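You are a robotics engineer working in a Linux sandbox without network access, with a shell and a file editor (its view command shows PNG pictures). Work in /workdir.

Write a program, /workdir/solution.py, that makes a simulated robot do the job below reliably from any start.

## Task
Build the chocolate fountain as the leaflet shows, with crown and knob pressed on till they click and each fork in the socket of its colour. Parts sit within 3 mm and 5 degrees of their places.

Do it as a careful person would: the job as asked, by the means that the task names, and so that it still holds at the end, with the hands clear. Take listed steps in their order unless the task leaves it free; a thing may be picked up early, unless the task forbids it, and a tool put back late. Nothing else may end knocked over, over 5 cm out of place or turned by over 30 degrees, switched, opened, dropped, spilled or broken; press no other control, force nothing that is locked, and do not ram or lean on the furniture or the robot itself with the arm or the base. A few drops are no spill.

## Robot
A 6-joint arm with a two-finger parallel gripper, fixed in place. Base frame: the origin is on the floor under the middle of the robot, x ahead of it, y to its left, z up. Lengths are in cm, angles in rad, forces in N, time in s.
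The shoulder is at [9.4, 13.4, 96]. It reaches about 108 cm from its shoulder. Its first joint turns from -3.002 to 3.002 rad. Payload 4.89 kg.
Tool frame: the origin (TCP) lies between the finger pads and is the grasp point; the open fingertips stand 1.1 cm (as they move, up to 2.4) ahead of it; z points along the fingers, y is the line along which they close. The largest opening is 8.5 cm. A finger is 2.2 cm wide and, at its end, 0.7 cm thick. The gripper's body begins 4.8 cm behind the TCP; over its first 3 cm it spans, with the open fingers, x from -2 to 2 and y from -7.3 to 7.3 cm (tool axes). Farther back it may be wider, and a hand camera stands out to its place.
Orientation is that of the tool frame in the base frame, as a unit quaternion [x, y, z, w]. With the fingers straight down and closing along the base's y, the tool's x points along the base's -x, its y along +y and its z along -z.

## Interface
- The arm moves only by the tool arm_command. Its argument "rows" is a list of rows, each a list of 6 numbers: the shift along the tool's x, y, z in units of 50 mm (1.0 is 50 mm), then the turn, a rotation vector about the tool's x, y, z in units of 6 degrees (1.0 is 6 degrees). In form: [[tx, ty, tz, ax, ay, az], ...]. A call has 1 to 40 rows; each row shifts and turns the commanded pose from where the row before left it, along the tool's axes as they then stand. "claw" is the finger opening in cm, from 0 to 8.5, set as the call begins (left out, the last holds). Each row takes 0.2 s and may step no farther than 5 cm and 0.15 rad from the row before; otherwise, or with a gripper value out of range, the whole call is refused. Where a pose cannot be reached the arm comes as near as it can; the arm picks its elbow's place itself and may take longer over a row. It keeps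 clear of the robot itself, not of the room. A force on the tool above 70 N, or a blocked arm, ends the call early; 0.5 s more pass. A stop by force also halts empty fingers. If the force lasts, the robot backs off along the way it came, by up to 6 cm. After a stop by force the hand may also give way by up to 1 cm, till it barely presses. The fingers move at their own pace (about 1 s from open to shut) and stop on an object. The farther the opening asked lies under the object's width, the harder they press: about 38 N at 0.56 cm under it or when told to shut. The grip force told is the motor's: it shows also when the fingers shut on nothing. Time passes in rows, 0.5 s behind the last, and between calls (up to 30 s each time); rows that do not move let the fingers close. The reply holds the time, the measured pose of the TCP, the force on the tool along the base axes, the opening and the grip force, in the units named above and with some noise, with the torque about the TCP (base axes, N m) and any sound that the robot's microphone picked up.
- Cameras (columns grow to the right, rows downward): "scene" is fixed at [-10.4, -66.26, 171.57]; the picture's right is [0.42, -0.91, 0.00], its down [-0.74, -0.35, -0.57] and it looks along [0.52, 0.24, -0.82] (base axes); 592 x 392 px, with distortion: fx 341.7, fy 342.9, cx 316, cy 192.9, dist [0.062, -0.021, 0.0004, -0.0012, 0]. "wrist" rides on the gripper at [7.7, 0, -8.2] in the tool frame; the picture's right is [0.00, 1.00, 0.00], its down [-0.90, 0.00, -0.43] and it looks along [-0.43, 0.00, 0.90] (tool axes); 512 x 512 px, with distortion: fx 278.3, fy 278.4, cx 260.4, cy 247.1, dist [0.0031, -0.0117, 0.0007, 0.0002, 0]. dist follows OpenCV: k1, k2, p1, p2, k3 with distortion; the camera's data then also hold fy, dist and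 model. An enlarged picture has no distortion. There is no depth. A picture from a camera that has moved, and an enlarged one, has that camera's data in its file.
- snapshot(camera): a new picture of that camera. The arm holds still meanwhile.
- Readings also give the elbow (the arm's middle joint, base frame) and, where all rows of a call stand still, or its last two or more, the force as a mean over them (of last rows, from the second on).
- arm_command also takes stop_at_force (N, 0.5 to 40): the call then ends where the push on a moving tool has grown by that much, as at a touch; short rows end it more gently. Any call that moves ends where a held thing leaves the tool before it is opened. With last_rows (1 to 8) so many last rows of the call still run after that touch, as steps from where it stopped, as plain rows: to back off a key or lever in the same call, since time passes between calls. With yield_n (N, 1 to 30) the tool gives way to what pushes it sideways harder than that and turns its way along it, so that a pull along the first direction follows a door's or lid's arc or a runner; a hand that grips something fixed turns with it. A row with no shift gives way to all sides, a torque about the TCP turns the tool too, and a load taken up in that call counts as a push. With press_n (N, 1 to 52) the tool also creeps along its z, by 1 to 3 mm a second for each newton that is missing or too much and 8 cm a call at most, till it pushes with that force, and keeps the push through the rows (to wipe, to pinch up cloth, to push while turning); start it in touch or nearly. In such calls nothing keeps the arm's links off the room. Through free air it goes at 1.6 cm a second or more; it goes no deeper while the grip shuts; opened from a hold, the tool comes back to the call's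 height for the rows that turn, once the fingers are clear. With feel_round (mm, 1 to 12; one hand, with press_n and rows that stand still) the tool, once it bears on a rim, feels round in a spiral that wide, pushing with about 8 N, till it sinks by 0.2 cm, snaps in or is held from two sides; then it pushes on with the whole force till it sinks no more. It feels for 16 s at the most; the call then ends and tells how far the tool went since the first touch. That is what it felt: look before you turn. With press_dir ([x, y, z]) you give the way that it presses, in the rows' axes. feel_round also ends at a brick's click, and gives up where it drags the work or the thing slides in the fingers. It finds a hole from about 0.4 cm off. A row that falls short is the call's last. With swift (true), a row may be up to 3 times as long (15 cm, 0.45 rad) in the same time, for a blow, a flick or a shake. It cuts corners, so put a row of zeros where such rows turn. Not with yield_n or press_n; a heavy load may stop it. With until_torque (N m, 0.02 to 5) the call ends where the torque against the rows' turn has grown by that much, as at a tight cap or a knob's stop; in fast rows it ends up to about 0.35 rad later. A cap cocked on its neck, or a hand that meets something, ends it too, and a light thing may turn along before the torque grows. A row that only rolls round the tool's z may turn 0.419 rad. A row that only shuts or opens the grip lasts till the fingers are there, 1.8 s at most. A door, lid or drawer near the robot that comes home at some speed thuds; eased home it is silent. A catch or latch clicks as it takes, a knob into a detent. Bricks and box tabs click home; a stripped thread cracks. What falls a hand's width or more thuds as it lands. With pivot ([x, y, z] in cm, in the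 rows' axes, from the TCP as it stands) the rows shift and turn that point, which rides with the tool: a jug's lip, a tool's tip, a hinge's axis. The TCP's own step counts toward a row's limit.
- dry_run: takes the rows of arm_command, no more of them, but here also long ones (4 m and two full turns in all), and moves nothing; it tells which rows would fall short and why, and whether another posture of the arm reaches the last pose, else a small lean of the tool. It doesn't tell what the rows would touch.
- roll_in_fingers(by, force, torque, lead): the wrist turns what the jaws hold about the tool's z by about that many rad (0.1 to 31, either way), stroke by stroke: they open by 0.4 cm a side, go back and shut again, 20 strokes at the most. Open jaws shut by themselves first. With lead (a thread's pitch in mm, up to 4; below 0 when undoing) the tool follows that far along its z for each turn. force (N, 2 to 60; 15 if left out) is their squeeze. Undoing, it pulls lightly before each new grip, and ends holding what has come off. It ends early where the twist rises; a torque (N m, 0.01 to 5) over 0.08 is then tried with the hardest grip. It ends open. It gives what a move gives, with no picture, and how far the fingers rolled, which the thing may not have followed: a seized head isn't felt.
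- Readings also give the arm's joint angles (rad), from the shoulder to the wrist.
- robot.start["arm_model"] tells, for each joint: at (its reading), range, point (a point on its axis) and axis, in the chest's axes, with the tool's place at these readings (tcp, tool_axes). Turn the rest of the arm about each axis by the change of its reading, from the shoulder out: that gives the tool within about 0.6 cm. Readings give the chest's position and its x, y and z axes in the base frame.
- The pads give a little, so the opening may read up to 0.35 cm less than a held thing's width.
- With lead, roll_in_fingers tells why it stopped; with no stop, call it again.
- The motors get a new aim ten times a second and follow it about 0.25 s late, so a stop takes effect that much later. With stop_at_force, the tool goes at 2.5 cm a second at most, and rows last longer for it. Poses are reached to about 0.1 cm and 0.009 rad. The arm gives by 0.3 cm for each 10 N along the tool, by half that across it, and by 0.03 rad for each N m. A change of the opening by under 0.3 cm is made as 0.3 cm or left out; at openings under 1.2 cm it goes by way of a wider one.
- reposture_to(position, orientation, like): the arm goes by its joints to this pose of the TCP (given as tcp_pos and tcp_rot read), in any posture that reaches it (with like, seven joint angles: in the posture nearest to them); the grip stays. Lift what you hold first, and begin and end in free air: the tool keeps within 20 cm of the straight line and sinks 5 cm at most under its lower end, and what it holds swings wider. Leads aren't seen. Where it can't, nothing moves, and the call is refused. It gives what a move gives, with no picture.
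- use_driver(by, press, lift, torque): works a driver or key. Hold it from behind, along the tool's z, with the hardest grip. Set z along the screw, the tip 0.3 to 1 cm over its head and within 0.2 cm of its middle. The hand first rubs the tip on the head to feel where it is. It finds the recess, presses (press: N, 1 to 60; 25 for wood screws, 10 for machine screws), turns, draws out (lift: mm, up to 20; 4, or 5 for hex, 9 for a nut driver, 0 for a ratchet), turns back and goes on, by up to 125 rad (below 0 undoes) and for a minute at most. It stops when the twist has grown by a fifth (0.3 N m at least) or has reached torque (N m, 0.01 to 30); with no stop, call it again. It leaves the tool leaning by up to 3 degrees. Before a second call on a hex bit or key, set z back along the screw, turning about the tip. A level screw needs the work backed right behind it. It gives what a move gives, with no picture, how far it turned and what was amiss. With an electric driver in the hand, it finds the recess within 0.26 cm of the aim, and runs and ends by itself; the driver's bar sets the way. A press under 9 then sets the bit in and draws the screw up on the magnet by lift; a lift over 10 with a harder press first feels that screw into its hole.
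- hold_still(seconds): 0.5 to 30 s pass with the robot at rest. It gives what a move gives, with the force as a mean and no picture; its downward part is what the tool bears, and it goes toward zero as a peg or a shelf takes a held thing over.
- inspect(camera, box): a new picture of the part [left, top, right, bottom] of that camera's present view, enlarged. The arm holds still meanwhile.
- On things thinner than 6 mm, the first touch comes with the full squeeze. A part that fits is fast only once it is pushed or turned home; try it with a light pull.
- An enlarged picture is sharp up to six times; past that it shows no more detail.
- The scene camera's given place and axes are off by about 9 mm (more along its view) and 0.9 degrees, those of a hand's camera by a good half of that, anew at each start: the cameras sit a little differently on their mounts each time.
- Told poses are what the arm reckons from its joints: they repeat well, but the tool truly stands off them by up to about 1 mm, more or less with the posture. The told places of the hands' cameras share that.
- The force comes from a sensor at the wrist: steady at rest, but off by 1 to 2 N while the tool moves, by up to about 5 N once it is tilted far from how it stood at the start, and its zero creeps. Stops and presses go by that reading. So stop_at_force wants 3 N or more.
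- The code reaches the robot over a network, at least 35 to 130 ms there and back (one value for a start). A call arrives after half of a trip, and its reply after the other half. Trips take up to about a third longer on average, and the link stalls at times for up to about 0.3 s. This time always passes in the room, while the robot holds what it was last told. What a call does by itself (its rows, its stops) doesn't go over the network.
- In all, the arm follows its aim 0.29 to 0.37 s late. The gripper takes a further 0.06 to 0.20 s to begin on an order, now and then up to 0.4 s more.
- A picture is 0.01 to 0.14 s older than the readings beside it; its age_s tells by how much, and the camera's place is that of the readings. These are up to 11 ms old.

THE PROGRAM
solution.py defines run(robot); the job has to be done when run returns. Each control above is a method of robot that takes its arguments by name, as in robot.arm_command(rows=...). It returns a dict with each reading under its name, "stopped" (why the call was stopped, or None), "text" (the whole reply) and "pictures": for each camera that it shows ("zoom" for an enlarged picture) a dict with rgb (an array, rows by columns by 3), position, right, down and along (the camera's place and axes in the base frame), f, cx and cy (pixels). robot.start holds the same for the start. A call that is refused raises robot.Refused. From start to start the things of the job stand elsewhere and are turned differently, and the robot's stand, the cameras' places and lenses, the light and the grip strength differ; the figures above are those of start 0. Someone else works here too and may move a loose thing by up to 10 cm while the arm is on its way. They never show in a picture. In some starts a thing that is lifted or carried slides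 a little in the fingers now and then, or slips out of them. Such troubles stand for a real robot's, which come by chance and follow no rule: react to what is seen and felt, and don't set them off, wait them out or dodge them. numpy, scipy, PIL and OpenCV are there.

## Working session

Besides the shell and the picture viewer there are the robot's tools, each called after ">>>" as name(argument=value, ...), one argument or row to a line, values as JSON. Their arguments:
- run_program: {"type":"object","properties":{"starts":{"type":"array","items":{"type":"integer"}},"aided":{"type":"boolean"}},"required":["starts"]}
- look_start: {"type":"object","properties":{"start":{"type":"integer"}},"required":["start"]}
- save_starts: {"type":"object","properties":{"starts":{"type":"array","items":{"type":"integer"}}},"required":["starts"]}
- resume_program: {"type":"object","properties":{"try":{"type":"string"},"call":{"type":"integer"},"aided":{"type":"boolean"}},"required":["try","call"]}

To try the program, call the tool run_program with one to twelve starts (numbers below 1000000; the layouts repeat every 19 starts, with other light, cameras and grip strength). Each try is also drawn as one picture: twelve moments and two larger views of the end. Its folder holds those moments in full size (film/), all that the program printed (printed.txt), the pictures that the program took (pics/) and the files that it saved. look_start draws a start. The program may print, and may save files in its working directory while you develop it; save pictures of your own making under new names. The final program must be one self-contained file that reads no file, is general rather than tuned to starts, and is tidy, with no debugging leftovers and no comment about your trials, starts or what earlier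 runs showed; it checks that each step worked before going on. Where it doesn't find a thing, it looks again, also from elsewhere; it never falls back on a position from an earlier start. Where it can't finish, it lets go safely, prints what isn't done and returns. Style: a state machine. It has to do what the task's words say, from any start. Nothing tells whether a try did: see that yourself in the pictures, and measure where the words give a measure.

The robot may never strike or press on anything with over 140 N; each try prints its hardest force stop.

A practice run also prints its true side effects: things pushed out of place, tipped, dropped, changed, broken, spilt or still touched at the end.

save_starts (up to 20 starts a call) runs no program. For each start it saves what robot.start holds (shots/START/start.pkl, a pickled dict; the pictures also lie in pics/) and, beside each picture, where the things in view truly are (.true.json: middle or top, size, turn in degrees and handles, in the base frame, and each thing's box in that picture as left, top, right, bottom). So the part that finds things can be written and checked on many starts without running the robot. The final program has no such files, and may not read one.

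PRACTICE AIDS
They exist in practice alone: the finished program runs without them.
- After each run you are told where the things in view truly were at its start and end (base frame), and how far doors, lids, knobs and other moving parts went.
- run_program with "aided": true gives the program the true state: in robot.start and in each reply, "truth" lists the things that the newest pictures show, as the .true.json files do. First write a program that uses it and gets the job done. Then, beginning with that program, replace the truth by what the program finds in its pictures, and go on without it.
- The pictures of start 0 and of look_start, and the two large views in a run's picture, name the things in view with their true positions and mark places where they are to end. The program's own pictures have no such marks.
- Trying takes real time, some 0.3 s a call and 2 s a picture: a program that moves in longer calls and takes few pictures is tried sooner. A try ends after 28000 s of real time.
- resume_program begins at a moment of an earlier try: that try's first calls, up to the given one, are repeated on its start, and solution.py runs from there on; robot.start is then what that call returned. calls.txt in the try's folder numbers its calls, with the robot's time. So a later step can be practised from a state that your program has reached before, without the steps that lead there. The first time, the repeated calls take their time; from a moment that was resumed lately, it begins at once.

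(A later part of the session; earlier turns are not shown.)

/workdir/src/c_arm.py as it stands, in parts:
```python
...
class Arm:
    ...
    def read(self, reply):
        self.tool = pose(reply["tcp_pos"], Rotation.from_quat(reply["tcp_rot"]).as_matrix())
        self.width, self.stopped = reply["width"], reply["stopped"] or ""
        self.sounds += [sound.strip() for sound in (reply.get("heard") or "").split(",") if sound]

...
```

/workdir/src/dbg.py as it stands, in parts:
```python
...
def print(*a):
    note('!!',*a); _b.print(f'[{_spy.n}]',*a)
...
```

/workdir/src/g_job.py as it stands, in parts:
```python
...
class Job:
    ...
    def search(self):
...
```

View /workdir/runs/046_start193/film.png

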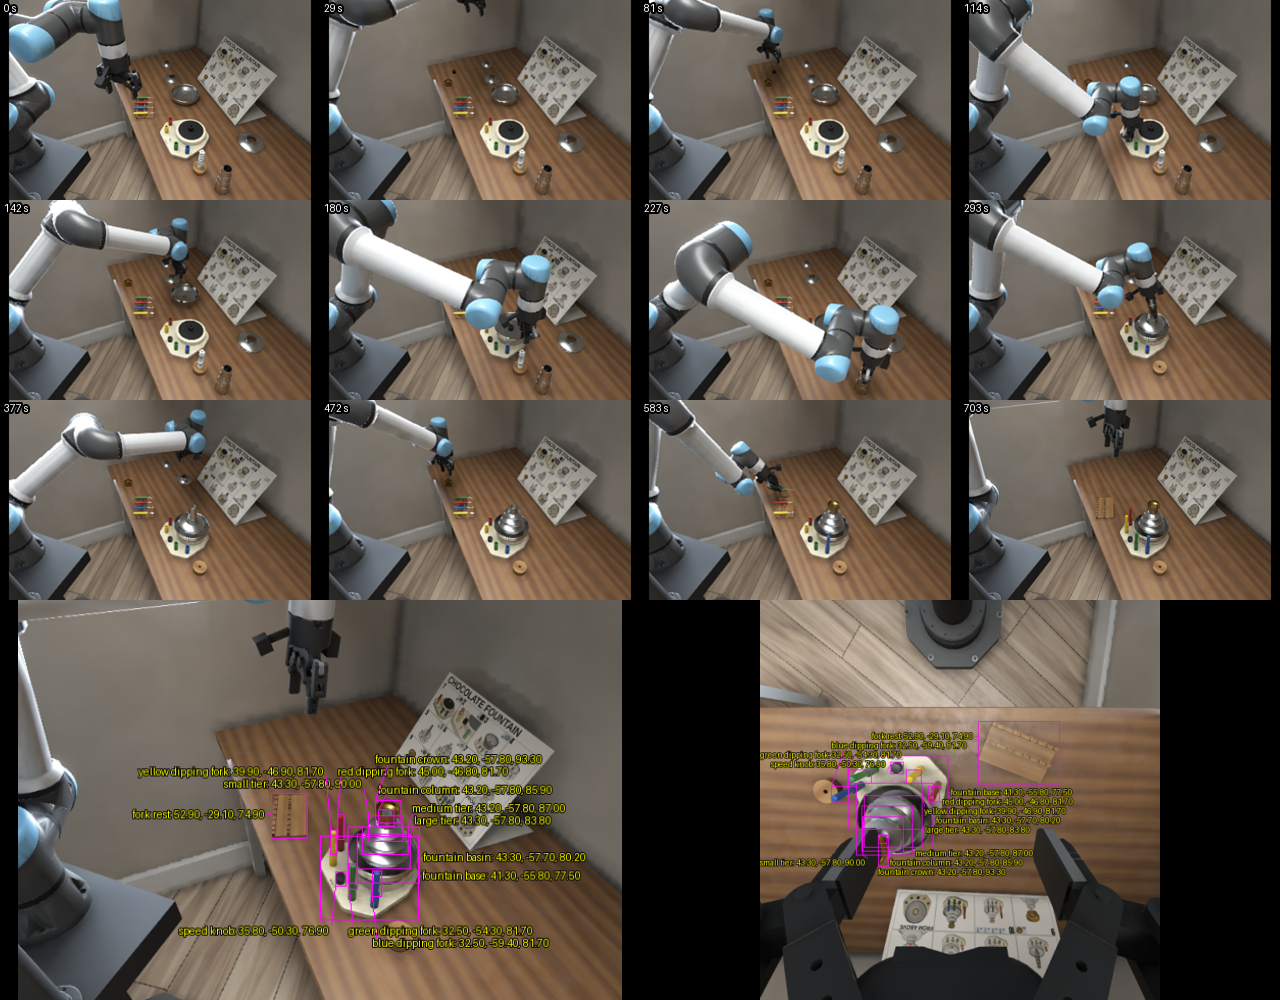

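```bash
cd /workdir && cat > /tmp/s.py <<'E'
import glob,re,collections,numpy as np,ast
D=collections.defaultdict(list)
for run in sorted(glob.glob('/workdir/runs/0[234]*')):
    if int(run.split('/')[-1][:3])<29: continue
    try: T=open(run+'/log.txt').read().splitlines()
    except OSError: continue
    st=''
    for i,l in enumerate(T):
        m=re.search(r'\] ([A-Z_]+) ',l)
        if m: st=m[1]
        m=re.search(r'seated ([a-z ]+?) (\d\.\d+) (\d+) (\[.*?\]) (\S+)',l)
        if m and 'off' in T[i+1]:
            off=ast.literal_eval(T[i+1].split('off')[1].strip())
            n=m[1] if 'fork' not in m[1] else 'fork'
            D[st,n].append((float(m[2]),int(m[3]),np.hypot(*off[:2]),off[2],float(m[5]),np.linalg.norm(off),run[-12:]))
for k in sorted(D):
    if k[0]=='SEARCH': continue
    a=np.array([x[:6] for x in D[k]])
    q=lambda c:np.round(np.percentile(a[:,c],[50,95,100]),2).tolist()
    print(k,len(a),'sup',np.round(np.percentile(a[:,0],[0,5,50]),2).tolist(),'xy',q(2),'z',np.round(np.percentile(a[:,3],[0,5,50,95,100]),2).tolist(),'slant',q(4))
for k in sorted(D):
    for x in D[k]:
        if x[0]>0.5 and (x[5]>0.28 or x[4]>2.5): print(k,np.round(x[:6],2).tolist(),x[6])
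E
python3 /tmp/s.py
```

```text
('INSPECT', 'basin') 84 sup [0.75, 0.78, 0.87] xy [0.08, 0.14, 0.17] z [-0.1, -0.08, -0.02, 0.02, 0.05] slant [0.4, 0.8, 1.0]
('INSPECT', 'crown') 84 sup [0.74, 0.82, 0.9] xy [0.07, 0.11, 0.22] z [-0.08, -0.05, -0.0, 0.05, 0.08] slant [0.2, 0.4, 1.7]
('INSPECT', 'fork') 336 sup [0.67, 0.77, 0.87] xy [0.06, 0.14, 0.27] z [-0.1, -0.03, 0.06, 0.13, 0.23] slant [0.3, 0.9, 1.7]
('INSPECT', 'knob') 84 sup [0.79, 0.81, 0.88] xy [0.12, 0.17, 0.21] z [-0.14, -0.09, 0.02, 0.11, 0.14] slant [0.8, 2.07, 2.3]
('INSPECT', 'large tier') 84 sup [0.62, 0.65, 0.72] xy [0.12, 0.23, 0.32] z [-0.16, -0.04, 0.18, 0.28, 0.37] slant [2.5, 3.7, 4.0]
('INSPECT', 'medium tier') 84 sup [0.57, 0.63, 0.7] xy [0.1, 0.23, 0.3] z [-0.07, -0.04, 0.06, 0.23, 0.3] slant [1.6, 3.18, 3.7]
('INSPECT', 'small tier') 84 sup [0.63, 0.67, 0.75] xy [0.09, 0.15, 0.2] z [-0.05, -0.02, 0.06, 0.13, 0.16] slant [0.6, 1.2, 1.5]
('VERIFY', 'auger') 87 sup [0.65, 0.75, 0.87] xy [0.05, 0.13, 0.17] z [-0.1, -0.03, 0.05, 0.1, 0.11] slant [0.2, 0.47, 0.9]
('VERIFY', 'basin') 91 sup [0.88, 0.9, 0.94] xy [0.05, 0.11, 0.15] z [-0.11, -0.09, -0.03, 0.02, 0.05] slant [0.3, 0.5, 0.6]
('VERIFY', 'column') 83 sup [0.69, 0.79, 0.87] xy [0.07, 0.11, 0.16] z [-0.04, 0.01, 0.1, 0.16, 0.17] slant [0.4, 0.7, 0.8]
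('VERIFY', 'crown') 82 sup [0.91, 0.92, 0.96] xy [0.06, 0.11, 0.15] z [-0.08, -0.05, -0.02, 0.02, 0.05] slant [0.2, 0.3, 0.4]
('VERIFY', 'fork') 331 sup [0.44, 0.91, 0.99] xy [0.05, 0.16, 0.23] z [-0.11, -0.06, 0.0, 0.04, 0.08] slant [0.2, 0.7, 1.8]
('VERIFY', 'knob') 91 sup [0.93, 0.95, 0.97] xy [0.1, 0.17, 0.22] z [-0.05, -0.01, 0.03, 0.06, 0.09] slant [0.6, 1.0, 1.2]
('VERIFY', 'large tier') 85 sup [0.33, 0.74, 0.83] xy [0.08, 0.16, 0.26] z [0.01, 0.09, 0.18, 0.29, 0.33] slant [0.9, 2.4, 4.8]
('VERIFY', 'medium tier') 83 sup [0.68, 0.73, 0.81] xy [0.07, 0.15, 0.21] z [0.0, 0.03, 0.19, 0.27, 0.29] slant [0.7, 1.49, 1.7]
('VERIFY', 'small tier') 83 sup [0.69, 0.76, 0.85] xy [0.05, 0.11, 0.21] z [0.02, 0.03, 0.1, 0.16, 0.22] slant [0.5, 1.29, 1.7]
('INSPECT', 'large tier') [0.66, 226.0, 0.12, 0.03, 2.6, 0.12] 029_start121
('INSPECT', 'large tier') [0.69, 228.0, 0.14, 0.25, 3.5, 0.29] 029_start124
('INSPECT', 'large tier') [0.81, 225.0, 0.23, 0.16, 4.0, 0.28] 029_start130
('INSPECT', 'large tier') [0.78, 226.0, 0.15, 0.21, 3.3, 0.26] 029_start132
('INSPECT', 'large tier') [0.75, 226.0, 0.15, 0.29, 2.1, 0.33] 029_start133
('INSPECT', 'large tier') [0.76, 224.0, 0.03, 0.1, 3.0, 0.1] 029_start134
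('INSPECT', 'large tier') [0.74, 233.0, 0.26, 0.07, 2.8, 0.26] 030_start127
('INSPECT', 'large tier') [0.8, 225.0, 0.02, 0.1, 3.5, 0.1] 030_start135
('INSPECT', 'large tier') [0.78, 227.0, 0.05, 0.26, 2.7, 0.26] 030_start136
('INSPECT', 'large tier') [0.66, 225.0, 0.13, 0.19, 3.0, 0.23] 030_start137
('INSPECT', 'large tier') [0.8, 226.0, 0.2, 0.17, 3.6, 0.26] 030_start140
('INSPECT', 'large tier') [0.76, 225.0, 0.02, 0.04, 3.7, 0.05] 030_start143
('INSPECT', 'large tier') [0.72, 223.0, 0.2, -0.03, 2.7, 0.2] 031_start135
('INSPECT', 'large tier') [0.77, 230.0, 0.28, 0.24, 3.4, 0.37] 031_start139
('INSPECT', 'large tier') [0.85, 226.0, 0.21, 0.09, 3.4, 0.22] 031_start143
('INSPECT', 'large tier') [0.73, 226.0, 0.14, 0.02, 3.7, 0.14] 032_start143
('INSPECT', 'large tier') [0.7, 227.0, 0.14, 0.2, 3.0, 0.24] 033_start147
('INSPECT', 'large tier') [0.77, 226.0, 0.09, 0.19, 3.4, 0.21] 033_start151
('INSPECT', 'large tier') [0.78, 227.0, 0.16, 0.18, 3.2, 0.24] 033_start152
('INSPECT', 'large tier') [0.82, 225.0, 0.15, 0.17, 3.6, 0.23] 033_start154
('INSPECT', 'large tier') [0.8, 225.0, 0.25, 0.24, 3.7, 0.35] 033_start155
('INSPECT', 'large tier') [0.74, 227.0, 0.14, 0.25, 3.0, 0.29] 034_start159
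('INSPECT', 'large tier') [0.7, 226.0, 0.16, 0.26, 3.3, 0.31] 034_start161
('INSPECT', 'large tier') [0.76, 226.0, 0.06, 0.17, 4.0, 0.18] 034_start162
('INSPECT', 'large tier') [0.73, 223.0, 0.32, 0.2, 2.8, 0.37] 034_start163
('INSPECT', 'large tier') [0.68, 227.0, 0.07, -0.02, 3.7, 0.07] 034_start167
('INSPECT', 'large tier') [0.75, 225.0, 0.08, 0.05, 3.0, 0.09] 034_start168
('INSPECT', 'large tier') [0.68, 222.0, 0.1, -0.04, 3.0, 0.11] 034_start169
('INSPECT', 'large tier') [0.73, 373.0, 0.12, 0.16, 3.4, 0.2] /036_start48
('INSPECT', 'large tier') [0.69, 370.0, 0.05, 0.22, 2.7, 0.23] 037_start162
('INSPECT', 'large tier') [0.77, 365.0, 0.08, 0.22, 3.2, 0.24] 038_start145
('INSPECT', 'large tier') [0.65, 375.0, 0.15, 0.27, 2.7, 0.31] 039_start159
('INSPECT', 'large tier') [0.67, 365.0, 0.1, 0.25, 2.6, 0.27] 040_start171
('INSPECT', 'large tier') [0.72, 362.0, 0.08, 0.3, 2.3, 0.31] 040_start173
('INSPECT', 'large tier') [0.71, 366.0, 0.11, 0.28, 2.1, 0.3] 041_start174
('INSPECT', 'large tier') [0.73, 367.0, 0.22, 0.22, 3.0, 0.31] 042_start170
('INSPECT', 'large tier') [0.7, 370.0, 0.11, 0.28, 2.8, 0.3] 043_start174
('INSPECT', 'large tier') [0.68, 374.0, 0.13, 0.28, 2.8, 0.31] 046_start185
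('INSPECT', 'large tier') [0.71, 350.0, 0.07, 0.27, 3.0, 0.28] 046_start186
('INSPECT', 'large tier') [0.66, 351.0, 0.13, 0.37, 1.9, 0.39] 046_start187
('INSPECT', 'large tier') [0.72, 370.0, 0.08, 0.23, 2.8, 0.24] 046_start189
('INSPECT', 'large tier') [0.72, 361.0, 0.17, 0.27, 3.0, 0.32] 046_start190
('INSPECT', 'medium tier') [0.77, 229.0, 0.12, 0.04, 2.9, 0.13] 029_start134
('INSPECT', 'medium tier') [0.78, 236.0, 0.08, 0.01, 2.9, 0.08] 030_start138
('INSPECT', 'medium tier') [0.76, 230.0, 0.13, 0.03, 2.6, 0.13] 030_start145
('INSPECT', 'medium tier') [0.75, 241.0, 0.17, -0.02, 2.8, 0.17] 031_start139
('INSPECT', 'medium tier') [0.8, 237.0, 0.18, 0.09, 3.2, 0.2] 033_start154
('INSPECT', 'medium tier') [0.72, 242.0, 0.3, 0.18, 3.3, 0.35] 034_start163
('INSPECT', 'medium tier') [0.71, 242.0, 0.09, 0.18, 2.8, 0.2] 034_start165
('INSPECT', 'medium tier') [0.71, 231.0, 0.17, 0.08, 3.0, 0.19] 034_start168
('INSPECT', 'medium tier') [0.77, 230.0, 0.03, 0.07, 2.8, 0.08] 034_start169
('INSPECT', 'medium tier') [0.72, 336.0, 0.08, 0.21, 3.0, 0.22] /036_start48
('INSPECT', 'medium tier') [0.68, 336.0, 0.06, 0.22, 3.5, 0.23] 040_start172
('INSPECT', 'medium tier') [0.77, 334.0, 0.02, 0.09, 2.9, 0.09] 040_start176
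('INSPECT', 'medium tier') [0.72, 324.0, 0.12, 0.25, 2.9, 0.28] 042_start170
('INSPECT', 'medium tier') [0.76, 336.0, 0.2, 0.3, 3.7, 0.36] 043_start174
('INSPECT', 'medium tier') [0.64, 339.0, 0.03, 0.21, 3.0, 0.21] 046_start183
('INSPECT', 'medium tier') [0.65, 336.0, 0.05, -0.0, 2.8, 0.05] 046_start187
('INSPECT', 'medium tier') [0.72, 340.0, 0.19, 0.23, 1.9, 0.3] 046_start188
('INSPECT', 'medium tier') [0.69, 338.0, 0.08, 0.26, 3.7, 0.27] 046_start189
('INSPECT', 'medium tier') [0.68, 344.0, 0.15, 0.25, 3.1, 0.29] 046_start192
('SEARCH', 'fork') [0.53, 275.0, 0.39, -0.06, 1.5, 0.4] 043_start174
('SEARCH', 'fork') [0.51, 284.0, 0.35, 0.05, 0.9, 0.35] 045_start174
('SEARCH', 'large tier') [0.75, 706.0, 0.14, 0.3, 4.4, 0.33] 046_start193
('VERIFY', 'large tier') [0.81, 173.0, 0.12, 0.27, 0.3, 0.3] 029_start124
('VERIFY', 'large tier') [0.8, 177.0, 0.26, 0.18, 2.4, 0.32] 029_start128
('VERIFY', 'large tier') [0.77, 171.0, 0.01, 0.28, 0.9, 0.28] 029_start131
('VERIFY', 'large tier') [0.83, 168.0, 0.17, 0.28, 0.7, 0.33] 030_start137
('VERIFY', 'large tier') [0.85, 175.0, 0.15, 0.26, 1.5, 0.3] 030_start138
('VERIFY', 'large tier') [0.84, 167.0, 0.19, 0.23, 1.2, 0.3] 031_start135
('VERIFY', 'large tier') [0.83, 173.0, 0.06, 0.29, 0.2, 0.3] 031_start139
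('VERIFY', 'large tier') [0.86, 170.0, 0.21, 0.24, 1.3, 0.32] 032_start127
('VERIFY', 'large tier') [0.87, 170.0, 0.08, 0.33, 0.2, 0.34] 033_start147
('VERIFY', 'large tier') [0.77, 174.0, 0.09, 0.29, 0.2, 0.3] 033_start148
('VERIFY', 'large tier') [0.83, 173.0, 0.05, 0.29, 0.3, 0.29] 034_start163
('VERIFY', 'large tier') [0.88, 174.0, 0.13, 0.26, 1.5, 0.29] 034_start165
('VERIFY', 'large tier') [0.84, 176.0, 0.12, 0.28, 1.2, 0.3] 034_start166
('VERIFY', 'large tier') [0.7, 181.0, 0.04, 0.1, 2.7, 0.11] 034_start168
('VERIFY', 'large tier') [0.9, 196.0, 0.04, 0.32, 3.5, 0.32] 037_start168
('VERIFY', 'large tier') [0.8, 198.0, 0.08, 0.24, 3.8, 0.25] 046_start187
('VERIFY', 'large tier') [0.77, 203.0, 0.11, 0.32, 4.8, 0.34] 046_start193
('VERIFY', 'medium tier') [0.74, 175.0, 0.13, 0.28, 0.9, 0.31] 032_start143
('VERIFY', 'medium tier') [0.83, 175.0, 0.21, 0.23, 0.8, 0.31] 033_start154
('VERIFY', 'medium tier') [0.84, 176.0, 0.13, 0.27, 0.5, 0.3] 034_start167
('VERIFY', 'medium tier') [0.86, 190.0, 0.08, 0.27, 0.4, 0.28] 037_start163
('VERIFY', 'medium tier') [0.85, 193.0, 0.06, 0.29, 0.5, 0.3] 040_start170
('VERIFY', 'medium tier') [0.82, 191.0, 0.05, 0.29, 0.3, 0.29] 046_start185
```

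```bash
cd /workdir && cat src/b_things.py && cat src/e_search.py
```

```text
# ---------------------------------------------------------------- the fountain

# A colour is its tone in the shade, its tone in bright light and their spread (see Picture.tones).
STEEL = (0.06, -0.12, 4.5), (0.06, -0.12, 5.1), (0.09, 0.10, 0.8)
WHITE = (0.03, -0.10, 5.2), (0.03, -0.10, 5.5), (0.07, 0.10, 0.38)
SHADED_WHITE = (0.06, -0.12, 4.9), (0.0, -0.04, 5.4), (0.08, 0.10, 0.55)
BLACK = (0.05, -0.06, 3.5), (0.05, -0.06, 4.0), (0.10, 0.12, 0.58)
GOLD = (0.31, -0.98, 4.0), (0.24, -0.80, 4.6), (0.14, 0.25, 0.8)
COLOURS = {"blue": ((-0.60, 0.60, 4.1), (-0.19, 0.33, 5.0), (0.18, 0.20, 0.8)),
           "green": ((-0.75, -0.72, 4.0), (-0.28, -0.32, 4.9), (0.18, 0.17, 0.8)),
           "yellow": ((0.26, -1.65, 4.4), (0.03, -0.72, 5.3), (0.11, 0.24, 0.55)),
           "red": ((1.45, -0.20, 3.8), (0.72, -0.05, 4.9), (0.21, 0.17, 0.7))}

# The base's frame lies on the table under the hub, with x towards the knob's pin.
SOCKETS = [(6.4, 8.8), (10.0, 5.2), (10.0, -5.2), (6.4, -8.8)]
PIN = (10.6, 0.0)
PLATE_CORNERS = [(12.95, 6.6), (7.8, 11.1), (-1.85, 9.0), (-7.0, 5.5), (-7.6, 3.6)]  # and their mirror images
PLATE_SIDES = ConvexHull([(x, side * y) for x, y in PLATE_CORNERS for side in (-1, 1)]).equations
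PLATE_TOP, HOUSING_TOP = 2.0, 4.5
HOUSING = [Turned((0, 2.05), (6.95, 2.05), (6.95, 3.95), (6.8, 4.25), (6.5, 4.4), (5.8, 4.4), (5.8, 4.45), (0, 4.45)),
           Turned((0, 4.47), (1.26, 4.47), (1.26, 6.77), (1.06, 7.0), (0.57, 7.0), (0.42, 6.8), (0.42, 5.2), (0, 5.2))]
BASE = HOUSING + [Turned((0.45, 2), (0.93, 2), (0.93, 6.0), (0.61, 6.0), (0.45, 5.85), spot=spot) for spot in SOCKETS]
BASE_MIDDLE = (2.7, 0.0, 4.0)
FORK_REST_SIZE = np.array([9.0, 16.0, 1.9])
AUGER_STAND = Turned((0.5, 0), (2.8, 0), (2.8, 1.8), (0.5, 1.8))


def beside_plate(base, points):
    """How far outside the base's plate the points lie, as seen from above."""
    return (apply(inverse(base), points)[..., :2] @ PLATE_SIDES[:, :2].T + PLATE_SIDES[:, 2]).max(-1)


def base_drums(base):
    """What stands on the base's plate."""
    drums = [((0, 0), 7.0, HOUSING_TOP), ((0, 0), 1.25, 7.0), (PIN, 0.3, 3.0), *((spot, 0.95, 6.0) for spot in SOCKETS)]
    return [(*apply(base, [*spot, 0])[:2], radius, TABLE + top) for spot, radius, top in drums]


@dataclass(eq=False)
class Part:
    """Heights are those in the part's own frame, except seat."""
    name: str
    shapes: list
    colour: tuple
    core: np.ndarray          # points inside it that show its colour when it stands
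    bulk: list                # (radius, bottom, top)
    width: float              # between the fingers
    grip: float               # the height at which it is taken
    seat: float               # the height of its foot over the table in the finished fountain
    entry: float              # how far over its seat it begins to slide on
    grip_radius: float = 0.0  # for a part that is taken by its wall
    let_go: float = 0.0       # how far over its seat the hand has to let it slide on by itself
    press_width: float = 0.0  # for a part that clicks: the opening at which the fingertips bear on its top
    symmetry: int = 0         # for a part that is not round: how often it repeats in a full turn
    sides: tuple = ()         # the slants at which it can lie on its side
    holds: tuple = ()         # the heights at which it can be taken when it lies, best first

    @property
    def height(self):
        return self.bulk[-1][2]

    @property
    def radius(self):
        return max(radius for radius, _, _ in self.bulk)

    @property
    def may_stand(self):
        return self.bulk[0][0] > 1

    @property
    def may_overturn(self):
        return self.height < 3

    @property
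    def slide(self):
        """The pose that it takes, in its own frame, by sliding as far as a tall part may in the fingers."""
        return pose(-UP * (2.5 if self.height > 5 else 0.0))

    @cached_property
    def balls(self):
        balls = []
        for radius, bottom, top in self.bulk:
            size = min(radius, (top - bottom) / 2)
            for z in np.linspace(bottom + size, top - size, math.ceil((top - bottom) / size) - 1):
                ring = circle(radius - size, z, 10) if radius > 1.3 * size else [UP * z]
                balls += [(*centre, size) for centre in ring]
        return np.array(balls)

    def width_at(self, height):
        return next(2 * radius for radius, _, top in self.bulk if height < top)

    def middle(self, at):
        return apply(at, UP * self.height / 2)

    def centred(self, middle, rotation):
        return pose(middle, rotation) @ pose(-UP * self.height / 2)

    def set_down(self, spot, rotation):
        """Its pose with its middle over the spot and its lowest point at the spot's height."""
        at = self.centred(spot, rotation)
        return shifted(at, UP * (spot[2] - self.hull(at)[:, 2].min()))

    def coloured(self, at):
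        """Points that show its colour. The flanks of a lying part mirror the table, so these keep to its axis."""
        return apply(at, np.outer(np.linspace(0.36, 0.96, 12) * self.height, UP) if lies(at) else self.core)

    def hull(self, at):
        return apply(at, np.vstack([circle(radius, z, 12) for radius, *ends in self.bulk for z in ends]))

    def drums(self, at):
        if slant(at) < 0.1:
            return [(*at[:2, 3], radius, at[2, 3] + top) for radius, _, top in self.bulk]
        return [(x, y, radius, z + radius) for x, y, z, radius in carry_balls(at[None], self.balls)[0]]


def tier(size, rim, bore, seat, let_go=0.0):
    collar = bore + 0.41
    shape = Turned((bore, 1.25), (rim - 0.8, 0.55), (rim - 0.3, 0), (rim, 0), (rim - 0.12, 0.43), (collar, 1.5),
                   (collar, 2.5), (bore, 2.5))
    return Part(f"{size} tier", [shape], STEEL, circle(rim - 0.8, 0.5, 16), [(rim, 0, 1.5), (collar, 1.5, 2.5)],
                width=2 * collar, grip=1.65, seat=seat, entry=17.75 - seat, let_go=let_go)


def fork(colour):
    handle = Turned((0, 3.55), (0.65, 3.55), (0.65, 10.2), (0.58, 10.43), (0.42, 10.57), (0.2, 10.6), (0, 10.6))
    tines = Turned((0, 0), (0.36, 0), (0.36, 2.1), (0.13, 2.2), (0.13, 3.55), (0, 3.55), rings=False)
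    return Part(f"{colour} fork", [handle, tines], COLOURS[colour], np.outer(np.arange(3.9, 10.4, 0.4), UP),
                [(0.4, 0, 3.5), (0.65, 3.5, 10.6)],
                width=1.3, grip=7.05, seat=2.4, entry=3.6, sides=(LYING,), holds=(7.05, 8.4, 5.7, 9.5))


KNOB = Part("knob",
            [Turned((0, 1.1), (0.39, 1.1), (0.39, 0.08), (0.47, 0), (1.19, 0), (1.19, 1.58), (1.13, 1.72), (1.0, 1.78),
                    (0, 1.8))],
            BLACK, circle(0.7, 1.0, 10), [(1.2, 0, 1.8)],
            width=2.4, grip=0.5, seat=2.0, entry=1.0, press_width=0.6, sides=(LYING,), holds=(0.9,))
BASIN = Part("basin",
             [Turned((1.32, 0), (6.1, 0), (7.95, 1.65), (8.0, 3.37), (7.65, 3.37), (7.6, 1.68), (6.0, 0.28),
                     (1.32, 0.28))],
             STEEL, circle(4.0, 0.2, 16), [(8.0, 0, 3.4)], width=0.4, grip=1.85, seat=4.5, entry=2.5, grip_radius=7.82)
FLIGHT = Screw(radius=1.11, bottom=2.3, top=12.5, pitch=1.645, thickness=0.25, phase=12.05)
AUGER = Part("auger",
             [Turned((0, 0), (0.37, 0), (0.37, 1.8), (0.9, 1.8), (0.9, 2.05), (0.44, 2.05), (0.44, 12.65), (0.3, 12.8),
                     (0, 12.8)), FLIGHT],
             SHADED_WHITE, np.outer([3.9, 7.4, 10.4, 12.4], UP), [(0.4, 0, 1.8), (1.1, 1.8, 12.8)],
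             width=2.2, grip=7.5, seat=5.2, entry=1.8, symmetry=1, sides=(LYING, LYING + 0.3), holds=(7.5, 10.0, 5.0))
COLUMN = Part("column",
              [Turned((1.32, 0), (2.38, 0), (2.38, 4.55), (2.13, 4.8), (2.13, 7.8), (1.88, 8.03), (1.88, 10.89),
                      (1.62, 11.1), (1.62, 14.15), (1.32, 14.15))],
              STEEL, circle(1.47, 14.0, 10), [(2.38, 0, 4.7), (2.13, 4.7, 7.9), (1.88, 7.9, 11.0), (1.62, 11.0, 14.2)],
              width=3.75, grip=8.5, seat=4.8, entry=13.2, symmetry=3,
              sides=(LYING + 0.08,), holds=(9.5, 6.3, 12.6, 2.3))
CROWN = Part("crown",
             [Turned((1.7, 0), (2.05, 0), (2.05, 0.7), (2.6, 1.3), (2.6, 2.2), (2.3, 2.2), (2.19, 1.43), (1.34, 1.1),
                     (1.34, 0.75), (1.7, 0.75))],
             GOLD, circle(2.1, 1.2, 12), [(2.6, 0, 2.2)],
             width=5.2, grip=1.0, seat=18.2, entry=0.8, press_width=4.1, sides=(LYING, LYING - 0.4), holds=(1.1,))
TIERS = [tier("large", 5.94, 2.19, 8.55, let_go=2.25), tier("medium", 4.83, 1.94, 11.75),
         tier("small", 3.76, 1.69, 14.75)]
FORKS = [fork(colour) for colour in COLOURS]
LEAFLET_ORDER = [KNOB, BASIN, AUGER, COLUMN, *TIERS, CROWN, *FORKS]
# A small part's outline can be mistaken for a piece of a large one's, so the large ones are searched first.
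SEARCH_ORDER = [BASIN, *TIERS, AUGER, COLUMN, CROWN, *FORKS, KNOB]


# ---------------------------------------------------------------- searching the table

WORKPLACE = (55.0, -45.0), 70.0
LEAFLET_SIZE, LEAFLET_LEAN = np.array([1.6, 43.0, 33.0]), 0.6


class TopView:
    """Pictures laid onto level planes and blended: a map of a square of the table. A screen's corners mark
    something that is left out of each picture."""

    CELL = 0.25
    MOST_LAYERS = 5  # that are kept in memory

    def __init__(self, pictures, middle, reach, screen=None):
        self.pictures, self.layers = pictures, {}
        self.masks = [picture.free if screen is None else picture.without(picture.free, screen) for picture in pictures]
        steps = np.arange(-reach, reach, self.CELL)
        self.spots = np.dstack(np.meshgrid(middle[0] + steps, middle[1] + steps, [TABLE])).astype(np.float32)

    def layer(self, height):
        """The edge field and the tones on the plane that high over the table."""
        if height not in self.layers:
            if len(self.layers) == self.MOST_LAYERS:
                del self.layers[next(iter(self.layers))]
            points, edges, tone, total = self.spots + np.float32(UP * height), 0, 0, 1e-3
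            for picture, mask in zip(self.pictures, self.masks):
                pixels = picture.project(points)
                steep = np.maximum(unit(np.float32(picture.eye) - points)[..., 2], 0)
                weight = (sample(mask, pixels) * steep ** 4)[..., None]
                edges += weight * edge_field(sample(picture.shades, pixels), 0.25)
                tone += weight * picture.tones(pixels)
                total += weight
            self.layers[height] = edges / total, tone / total
        return self.layers[height]

    def gather(self, points, weights, maps):
        """For each spot, the mean of weights times maps(layer) at the points, counted from that spot."""
        half = int(np.abs(points[:, :2]).max() / self.CELL) + 2
        heights, total = np.round((points[:, 2] - TABLE) * 2) / 2, 0
        for height in np.unique(heights):
            kernel = np.zeros((2 * half + 1, 2 * half + 1, weights.shape[1]), np.float32)
            column, row = (np.round(points[heights == height, :2] / self.CELL).astype(int) + half).T
            np.add.at(kernel, (row, column), weights[heights == height] / len(points))
            for k, values in enumerate(maps(*self.layer(height))):
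                total += cv2.filter2D(values, -1, kernel[..., k], borderType=cv2.BORDER_CONSTANT)
        return total

    def edge_match(self, points, directions):
        return self.gather(points, -doubled(directions), lambda edges, _: cv2.split(edges))

    def colour_match(self, points, colour):
        return self.gather(points, np.ones((len(points), 1)), lambda _, tone: [likeness(tone, colour)])

    def match(self, shapes, at, coloured, colour):
        """For each spot, how well shapes that rest like this fit there in outline and colour."""
        points, directions = outline(shapes, at, at[:3, 3] + [0.1, 0, 500])
        points = apply(at, points)
        if lies(at):
            points[:, 2] = coloured[:, 2].mean()
        return self.edge_match(points, directions @ at[:3, :3].T) * (0.25 + self.colour_match(coloured, colour))

    def nearest_pictures(self, point):
        showing = (picture for picture in self.pictures if picture.shows(point))
        return sorted(showing, key=lambda picture: distance(picture.eye, point))[:3]

    def read(self, scores, points):
        return sample(scores, (points - self.spots[0, 0]) / self.CELL)

    def peaks(self, scores, count):
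        """The best spots, as shifts from the origin, and their scores."""
        found = np.flatnonzero(scores == cv2.dilate(scores, np.ones((11, 11))))
        found = found[np.argsort(-scores.ravel()[found])[:count]]
        return [(self.spots.reshape(-1, 3)[k] * [1, 1, 0], float(scores.ravel()[k])) for k in found]


def spot_base(picture):
    """The best fit of the base in one picture: first its round housing, then the turn that suits its sockets."""
    view = TopView([picture], *WORKPLACE)
    scores = view.match(HOUSING, upright(UP * TABLE), circle(6.4, TABLE + 4.2, 24), WHITE)
    hub = view.peaks(scores, 1)[0][0] + UP * TABLE
    ring = circle(0.93, TABLE + 6, 24)
    scores = view.edge_match(ring, unit(np.cross(UP, ring)))
    scores += sum(view.colour_match(ring * [0.8, 0.8, 1], colour) for colour in COLOURS.values())
    guesses = [upright(hub, yaw) for yaw in span(math.pi, 0.03)]
    sockets = np.array([apply(guess, [(*spot, 0) for spot in SOCKETS]) for guess in guesses])
    best = view.read(cv2.dilate(scores, np.ones((3, 3))), sockets).sum(1).argmax()
    return sight_base(picture, guesses[best], 0.8)


def sight_base(picture, guess, reach):
    """Fits the base in one picture, letting it be off in all the ways that a wrong camera mount would show."""
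    middle = apply(guess, BASE_MIDDLE)
    ranges = {0: span(reach, 0.2), 1: span(reach, 0.2), 2: span(2.1, 0.7), 5: span(0.06, 0.03)}
    frame = pose(middle, towards(picture.eye - middle))
    return locate([picture], BASE, guess, frame, ranges, [1, 1, 1, 0.02, 0.02, 0.03])


def sight_pads(picture):
    """The same for the open finger pads."""
    unmasked = copy(picture)
    unmasked.hand = []
    frame = pose(apply(picture.tool, (1.1, 0, -0.8)), picture.frame[:3, :3])
    ranges = {0: span(1.5, 0.06), 1: span(1.5, 0.15), 2: span(2.4, 0.2)}
    return locate([unmasked], PAD_FLANKS, picture.tool, frame, ranges, [1, 1, 1, 0.02, 0.02, 0.02])


def calibrate(camera, base_sightings, pad_sightings, guess):
    """Corrects the camera's mount so that the sightings (picture, match) of the base agree with each other, and
    those of the pads with the tool. Returns the base's pose."""
    base_marks = np.vstack([circle(7, 4, 6), [(*spot, 6) for spot in SOCKETS]])
    pad_marks, told = np.vstack([flank.corners for flank in PAD_FLANKS]), camera.mount

    def poses(values):
        return guess @ upright((*values[:2], 0), values[2]), told @ nudges(values[3:])[0]

    def errors(picture, match, marks, at, mount):
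        seen = apply(match.at, marks)
        error = picture.project(apply(at, marks), picture.tool @ mount) - picture.project(seen)
        return error.ravel() / max(1.0, 0.1 * picture.scale(seen).mean())

    def misfit(values):
        base, mount = poses(values)
        far = [errors(picture, match, base_marks, base, mount) for picture, match in base_sightings]
        near = [errors(picture, match, pad_marks, picture.tool, mount) for picture, match in pad_sightings]
        return np.concatenate([values[3:] / [1, 1, 1.5, 0.02, 0.02, 0.02], *far, *near])

    base, camera.mount = poses(least_squares(misfit, np.zeros(9), loss="soft_l1").x)
    return base


def match_sockets(pictures, base):
    """Each fork's socket, by colour."""
    fits = [[colour_share(pictures, apply(base, circle(0.7, 5.0, 12) + [*spot, 0]), part.colour) for spot in SOCKETS]
            for part in FORKS]
    return {FORKS[row]: SOCKETS[column] for row, column in zip(*linear_sum_assignment(fits, maximize=True))}


def find_table(view, base):
    """The pose of the table's top, x pointing away from the robot, and half its depth and length."""
    redness = cv2.blur(view.layer(0.0)[1][..., 0], (5, 5))
    wood = np.median(view.read(redness, apply(base, circle(14, 0, 60) + BASE_MIDDLE)[None]))
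    mask = cv2.morphologyEx(np.uint8(redness > wood - 0.07), cv2.MORPH_OPEN, np.ones((25, 25)))
    pieces = cv2.findContours(mask, cv2.RETR_EXTERNAL, cv2.CHAIN_APPROX_SIMPLE)[0]
    areas = [cv2.contourArea(piece) for piece in pieces]
    border = np.vstack([piece for piece, area in zip(pieces, areas) if area > 0.2 * max(areas)])
    corners = cv2.boxPoints(cv2.minAreaRect(border)) * view.CELL + view.spots[0, 0, :2]
    middle = np.array([*corners.mean(0), TABLE])
    depth, length = sorted([corners[1] - corners[0], corners[2] - corners[1]], key=np.linalg.norm)
    depth *= np.sign(depth @ (middle - SHOULDER)[:2])
    return upright(middle, bearing(depth)), np.linalg.norm([depth, length], axis=1) / 2


def find_leaflet(view, heading):
    """The pose of the leaflet's middle, from its lower edge: white paper with wood before it and beside it."""
    across, beside, candidates = span(20, 1.0), [-24, -23, -22, 22, 23, 24], []
    for yaw in heading + span(0.3, 0.03):
        at = upright(UP * TABLE, yaw)
        edge, paper, before, flanks = (apply(at, [(x, y, 0) for x in depths for y in sides]) for depths, sides in
                                       (([0], across), ([0.75, 2], across), ([-1, -2], across), ([0.5, 1.5], beside)))
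        scores = view.edge_match(edge, np.tile(at[:3, 1], (len(edge), 1))) + view.colour_match(paper, WHITE)
        scores -= view.colour_match(before, WHITE) + view.colour_match(flanks, WHITE) / 2
        candidates += [(score, shifted(at, spot)) for spot, score in view.peaks(scores, 1)]
    lower_edge = max(candidates, key=lambda candidate: candidate[0])[1]
    return lower_edge @ pose((0.4, 0, 0), turn([0, LEAFLET_LEAN, 0])) @ pose(UP * 16.1)


def lying(part, slant_angle, clearance=0.0):
    """Poses all round of a part that lies that high over the table."""
    return [part.set_down(UP * (TABLE + clearance), turn(UP * yaw) @ turn([0, slant_angle, 0])) for yaw in HEADINGS]


def ways_laid_out(part):
    """Poses over the origin of a part that waits to be fitted. Forks lie on a rest and the auger is in a stand."""
    return lying(part, LYING, 1.35) if part in FORKS else [upright(UP * (TABLE + 0.6 * (part is AUGER)))]


def ways_fallen(part, height):
    """Groups of poses over the origin in which a part may end up on a surface of that height."""
    ends = [0.0] * part.may_stand + [math.pi] * part.may_overturn
    on_a_side = [lying(part, side, height + 0.6) for side in part.sides]
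    return on_a_side + [lying(part, end, height + 0.6)[:1] for end in ends]


def fit_resting(pictures, part, guess, reach, others, free=False):
    """Fits a part that rests about like the guess. Only if it is free may its height and slant change."""
    frame = upright(part.middle(guess), bearing(guess[:3, 2]))
    shifts = span(reach, 0.2 if free else 0.1)
    ranges, slack = {0: shifts, 1: shifts}, np.array([0.5, 0.5, 0, 0, 0, 0])
    if lies(guess):
        ranges[5], slack[5] = span(0.16, 0.08) if free and part.may_overturn else span(0.08, 0.04), 0.1
    if part is AUGER:
        spin = 3 if lies(guess) else 5
        ranges[spin], slack[spin] = HEADINGS[::9 if free else 3] - math.pi, 1.0
    if free:
        ranges[2], ranges[4], slack[2], slack[4] = span(0.9, 0.3), span(0.2, 0.1), 0.5, 0.1
        if not lies(guess) and part is not AUGER:
            ranges[3], slack[3] = span(0.2, 0.1), 0.1
    match = locate(pictures, part.shapes, guess, frame, ranges, slack, others, tries=2)
    # In a single picture a glossy part may mirror the table, but forks differ in nothing but their colour.
    if len(pictures) > 1 or part in FORKS:
        match.support *= colour_share(pictures, part.coloured(match.at), part.colour) > 0.2
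    return match


def fit_fallen(pictures, part, guess, others):
    """Fits a part freely, and again from the result for as long as that gains. A fit that is largely hidden
    counts for less."""
    best = Match(guess, 0.0, 0)
    for _ in range(1 if part.may_overturn else 4):
        match = fit_resting(pictures, part, best.at, 0.8, others, free=True)
        whole = sum(len(picture.outline(part.shapes, match.at, ())[0]) for picture in pictures)
        match.support *= min(1.0, match.points / max(0.75 * whole, 1))
        if match.support < best.support + 0.02:
            break
        best = match
    return best


def hole_to_foot(pictures, knob):
    """The knob's two ends are alike in outline. Turns its frame so that its foot is the end with the dark hole."""
    def evidence(at):
        rings, total = apply(at, [circle(0.2, 0, 36), circle(0.8, 0, 36)]), 0.0
        for picture in pictures:
            hole, face = picture.tones(picture.project(rings))[..., 2]
            facing = unit(at[:3, 3] - picture.eye) @ at[:3, 2]
            total += max(facing - 0.2, 0) * (np.median(face) - np.percentile(hole, 25) - 0.25)
        return total

    return max(knob, knob @ pose(UP * KNOB.height, turn([math.pi, 0, 0])), key=evidence)


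def fit_any_way(pictures, part, found, others):
    """Fits a part where it was found: as it was laid out, or else in any way that it may have come to rest."""
    middle, rotations = part.middle(found), [found[:3, :3], found[:3, :3] @ turn([math.pi, 0, 0])]
    if part.may_overturn:
        rotations += [at[:3, :3] for group in ways_fallen(part, 0) for at in group[::2]]
    match = best_of(fit_fallen(pictures, part, part.centred(middle, rotation), others) for rotation in rotations)
    if part is AUGER:
        guesses, slack = [match.at @ alike for alike in FLIGHT.look_alikes()], [0.1, 0.1, 0.1, 0.02, 0.02, 0.4]
        match = best_of(refine(pictures, part.shapes, guess, guess, slack, others) for guess in guesses)
    if part not in FORKS:
        standing = fit_resting(pictures, part, shifted(ways_laid_out(part)[0], middle * [1, 1, 0]), 0.8, others)
        match = standing if standing.support > match.support - 0.04 else match
    if part is KNOB:
        match.at = hole_to_foot(pictures, match.at)
    return match


def fit_seated(pictures, part, seat, others):
    ranges = {0: span(0.16, 0.08), 1: span(0.16, 0.08), 5: span(math.pi * (part is AUGER), 0.2)}
    slack = [0.1, 0.1, 0.2, 0.04, 0.04, part is AUGER]
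    return locate(pictures, part.shapes, seat, seat, ranges, slack, others, tries=2)


def fit_stuck(pictures, part, seat, others):
    """Fits a part that has caught, perhaps askew, somewhere on its way down to the seat."""
    guesses = [shifted(seat, UP * height) for height in np.arange(1.0, part.entry + 1, 2.0)]
    return best_of(fit_resting(pictures, part, guess, 0.4, others, free=True) for guess in guesses)


def fit_leaning(pictures, part, base, others):
    """Fits a flat part that lies in the basin or leans on the tiers, trying it all round the column."""
    ranges, slack = {0: span(1.8, 0.3), 2: span(1.8, 0.3), 5: span(0.26, 0.04)}, [0.3, 0.3, 0.3, 0.1, 0.1, 0.1]
    guesses = [part.centred((7, 0, 9.5), turn([0, lean, 0])) for lean in span(2.8, 0.35)]
    fits = [locate(pictures, part.shapes, frame @ guess, frame, ranges, slack, others, tries=1)
            for frame in (spun(base, yaw) for yaw in HEADINGS[::3]) for guess in guesses]
    fits.sort(key=lambda fit: (0.2 - fit.support) * math.sqrt(fit.points))
    return best_of(fit_fallen(pictures, part, fit.at, others) for fit in fits[:5])


def search(view, part, rests, allowed, others, fallen):
    """The best fit of a part, among the spots that look most like one of these rests from above."""
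    shapes = part.shapes
    if part is AUGER:  # where it lies, its flight is only a blur in the top view
        shapes = shapes[:1] if fallen else [*shapes, AUGER_STAND]
    candidates = [(score, shifted(at, spot)) for at in rests
                  for spot, score in view.peaks(view.match(shapes, at, part.coloured(at), part.colour) * allowed, 3)]
    shortlist = []
    for score, guess in sorted(candidates, key=lambda candidate: -candidate[0]):
        if sum(distance(part.middle(guess), part.middle(other)) < 6 for _, other in shortlist) < 3:
            shortlist.append((score, guess))
    best, best_merit = Match(None, 0.0, 0), 0.0
    for score, guess in shortlist[:8 if fallen else 3]:
        pictures = view.nearest_pictures(part.middle(guess))
        if pictures and score > best_merit:
            if fallen:
                match = fit_fallen(pictures, part, guess, others)
                match.support *= 1.0 if len(pictures) > 1 else 0.65  # so free a fit is easily fooled by one picture
            else:
                match = fit_resting(pictures, part, guess, 0.4, others)
            if score * match.support > best_merit:
                best, best_merit = match, score * match.support
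    return best


def face_window(picture, column):
    """Turns the column's frame so that its x points through one of the three dark windows in its foot."""
    def brightness(heights):
        rings = np.array([apply(column, circle(COLUMN.radius, z, 360)) for z in heights])
        return picture.tones(picture.project(rings))[..., 2].mean(0)

    facing = circle(1, 0, 360) @ unit(apply(inverse(column), picture.eye) * [1, 1, 0])
    weight = np.maximum(facing - 0.2, 0).reshape(3, -1)
    darker = (brightness([1.3, 1.5]) - brightness([0.4, 0.6, 0.8])).reshape(3, -1)
    darker = uniform_filter1d((darker * weight).sum(0) / weight.sum(0), 37, mode="wrap")
    return spun(column, math.radians(darker.argmax()))


def fit_held(picture, part, expected):
    """Fits a part in the fingers. The more a fit has it slid or swivelled between the pads, the better it must be."""
    tool = picture.tool
    across = unit(np.cross(tool[:3, 1], expected[:3, 2]))
    frame = pose(apply(tool, UP * (tip_reach(part.width) - 0.8)),
                 np.column_stack([across, np.cross(expected[:3, 2], across), expected[:3, 2]]))
    firm = {0: span(0.24, 0.08), 1: span(0.08, 0.08), 2: span(0.24, 0.08)}
    eased = {0: span(0.4, 0.1), 2: span(0.6, 0.12), 4: span(0.1, 0.025)}
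    slid = {0: span(0.9 if part in FORKS else 0.3, 0.1), 2: np.arange(-0.3 * part.height, 0.4, 0.12),
            4: span(0.4, 0.025)}
    slack = np.array([0.15, 0.1, 0.2, 0.015, 0.03, 0.1 if part is AUGER else 0.01])
    if part.grip_radius:
        firm = {0: span(0.15, 0.15), 2: span(0.3, 0.15), 3: span(0.2, 0.02), 4: span(0.1, 0.025)}
        slid.update({0: span(0.3, 0.3), 3: span(0.3, 0.025), 4: span(0.3, 0.03)})
        slack[2:5] = 0.3, 0.1, 0.1
    fits = [locate([picture], part.shapes, guess, frame, ranges, slack, tries=3) for guess, ranges in
            ((expected, firm), (expected, eased), (expected, slid), (expected @ part.slide, slid))]
    merits = [(fit.support - doubt - 0.3 * slant(inverse(expected) @ fit.at)) * (fit.points > 0.7 * fits[0].points)
              for fit, doubt in zip(fits, (0.0, 0.09, 0.14, 0.17))]
    return fits[np.argmax(merits)]
```

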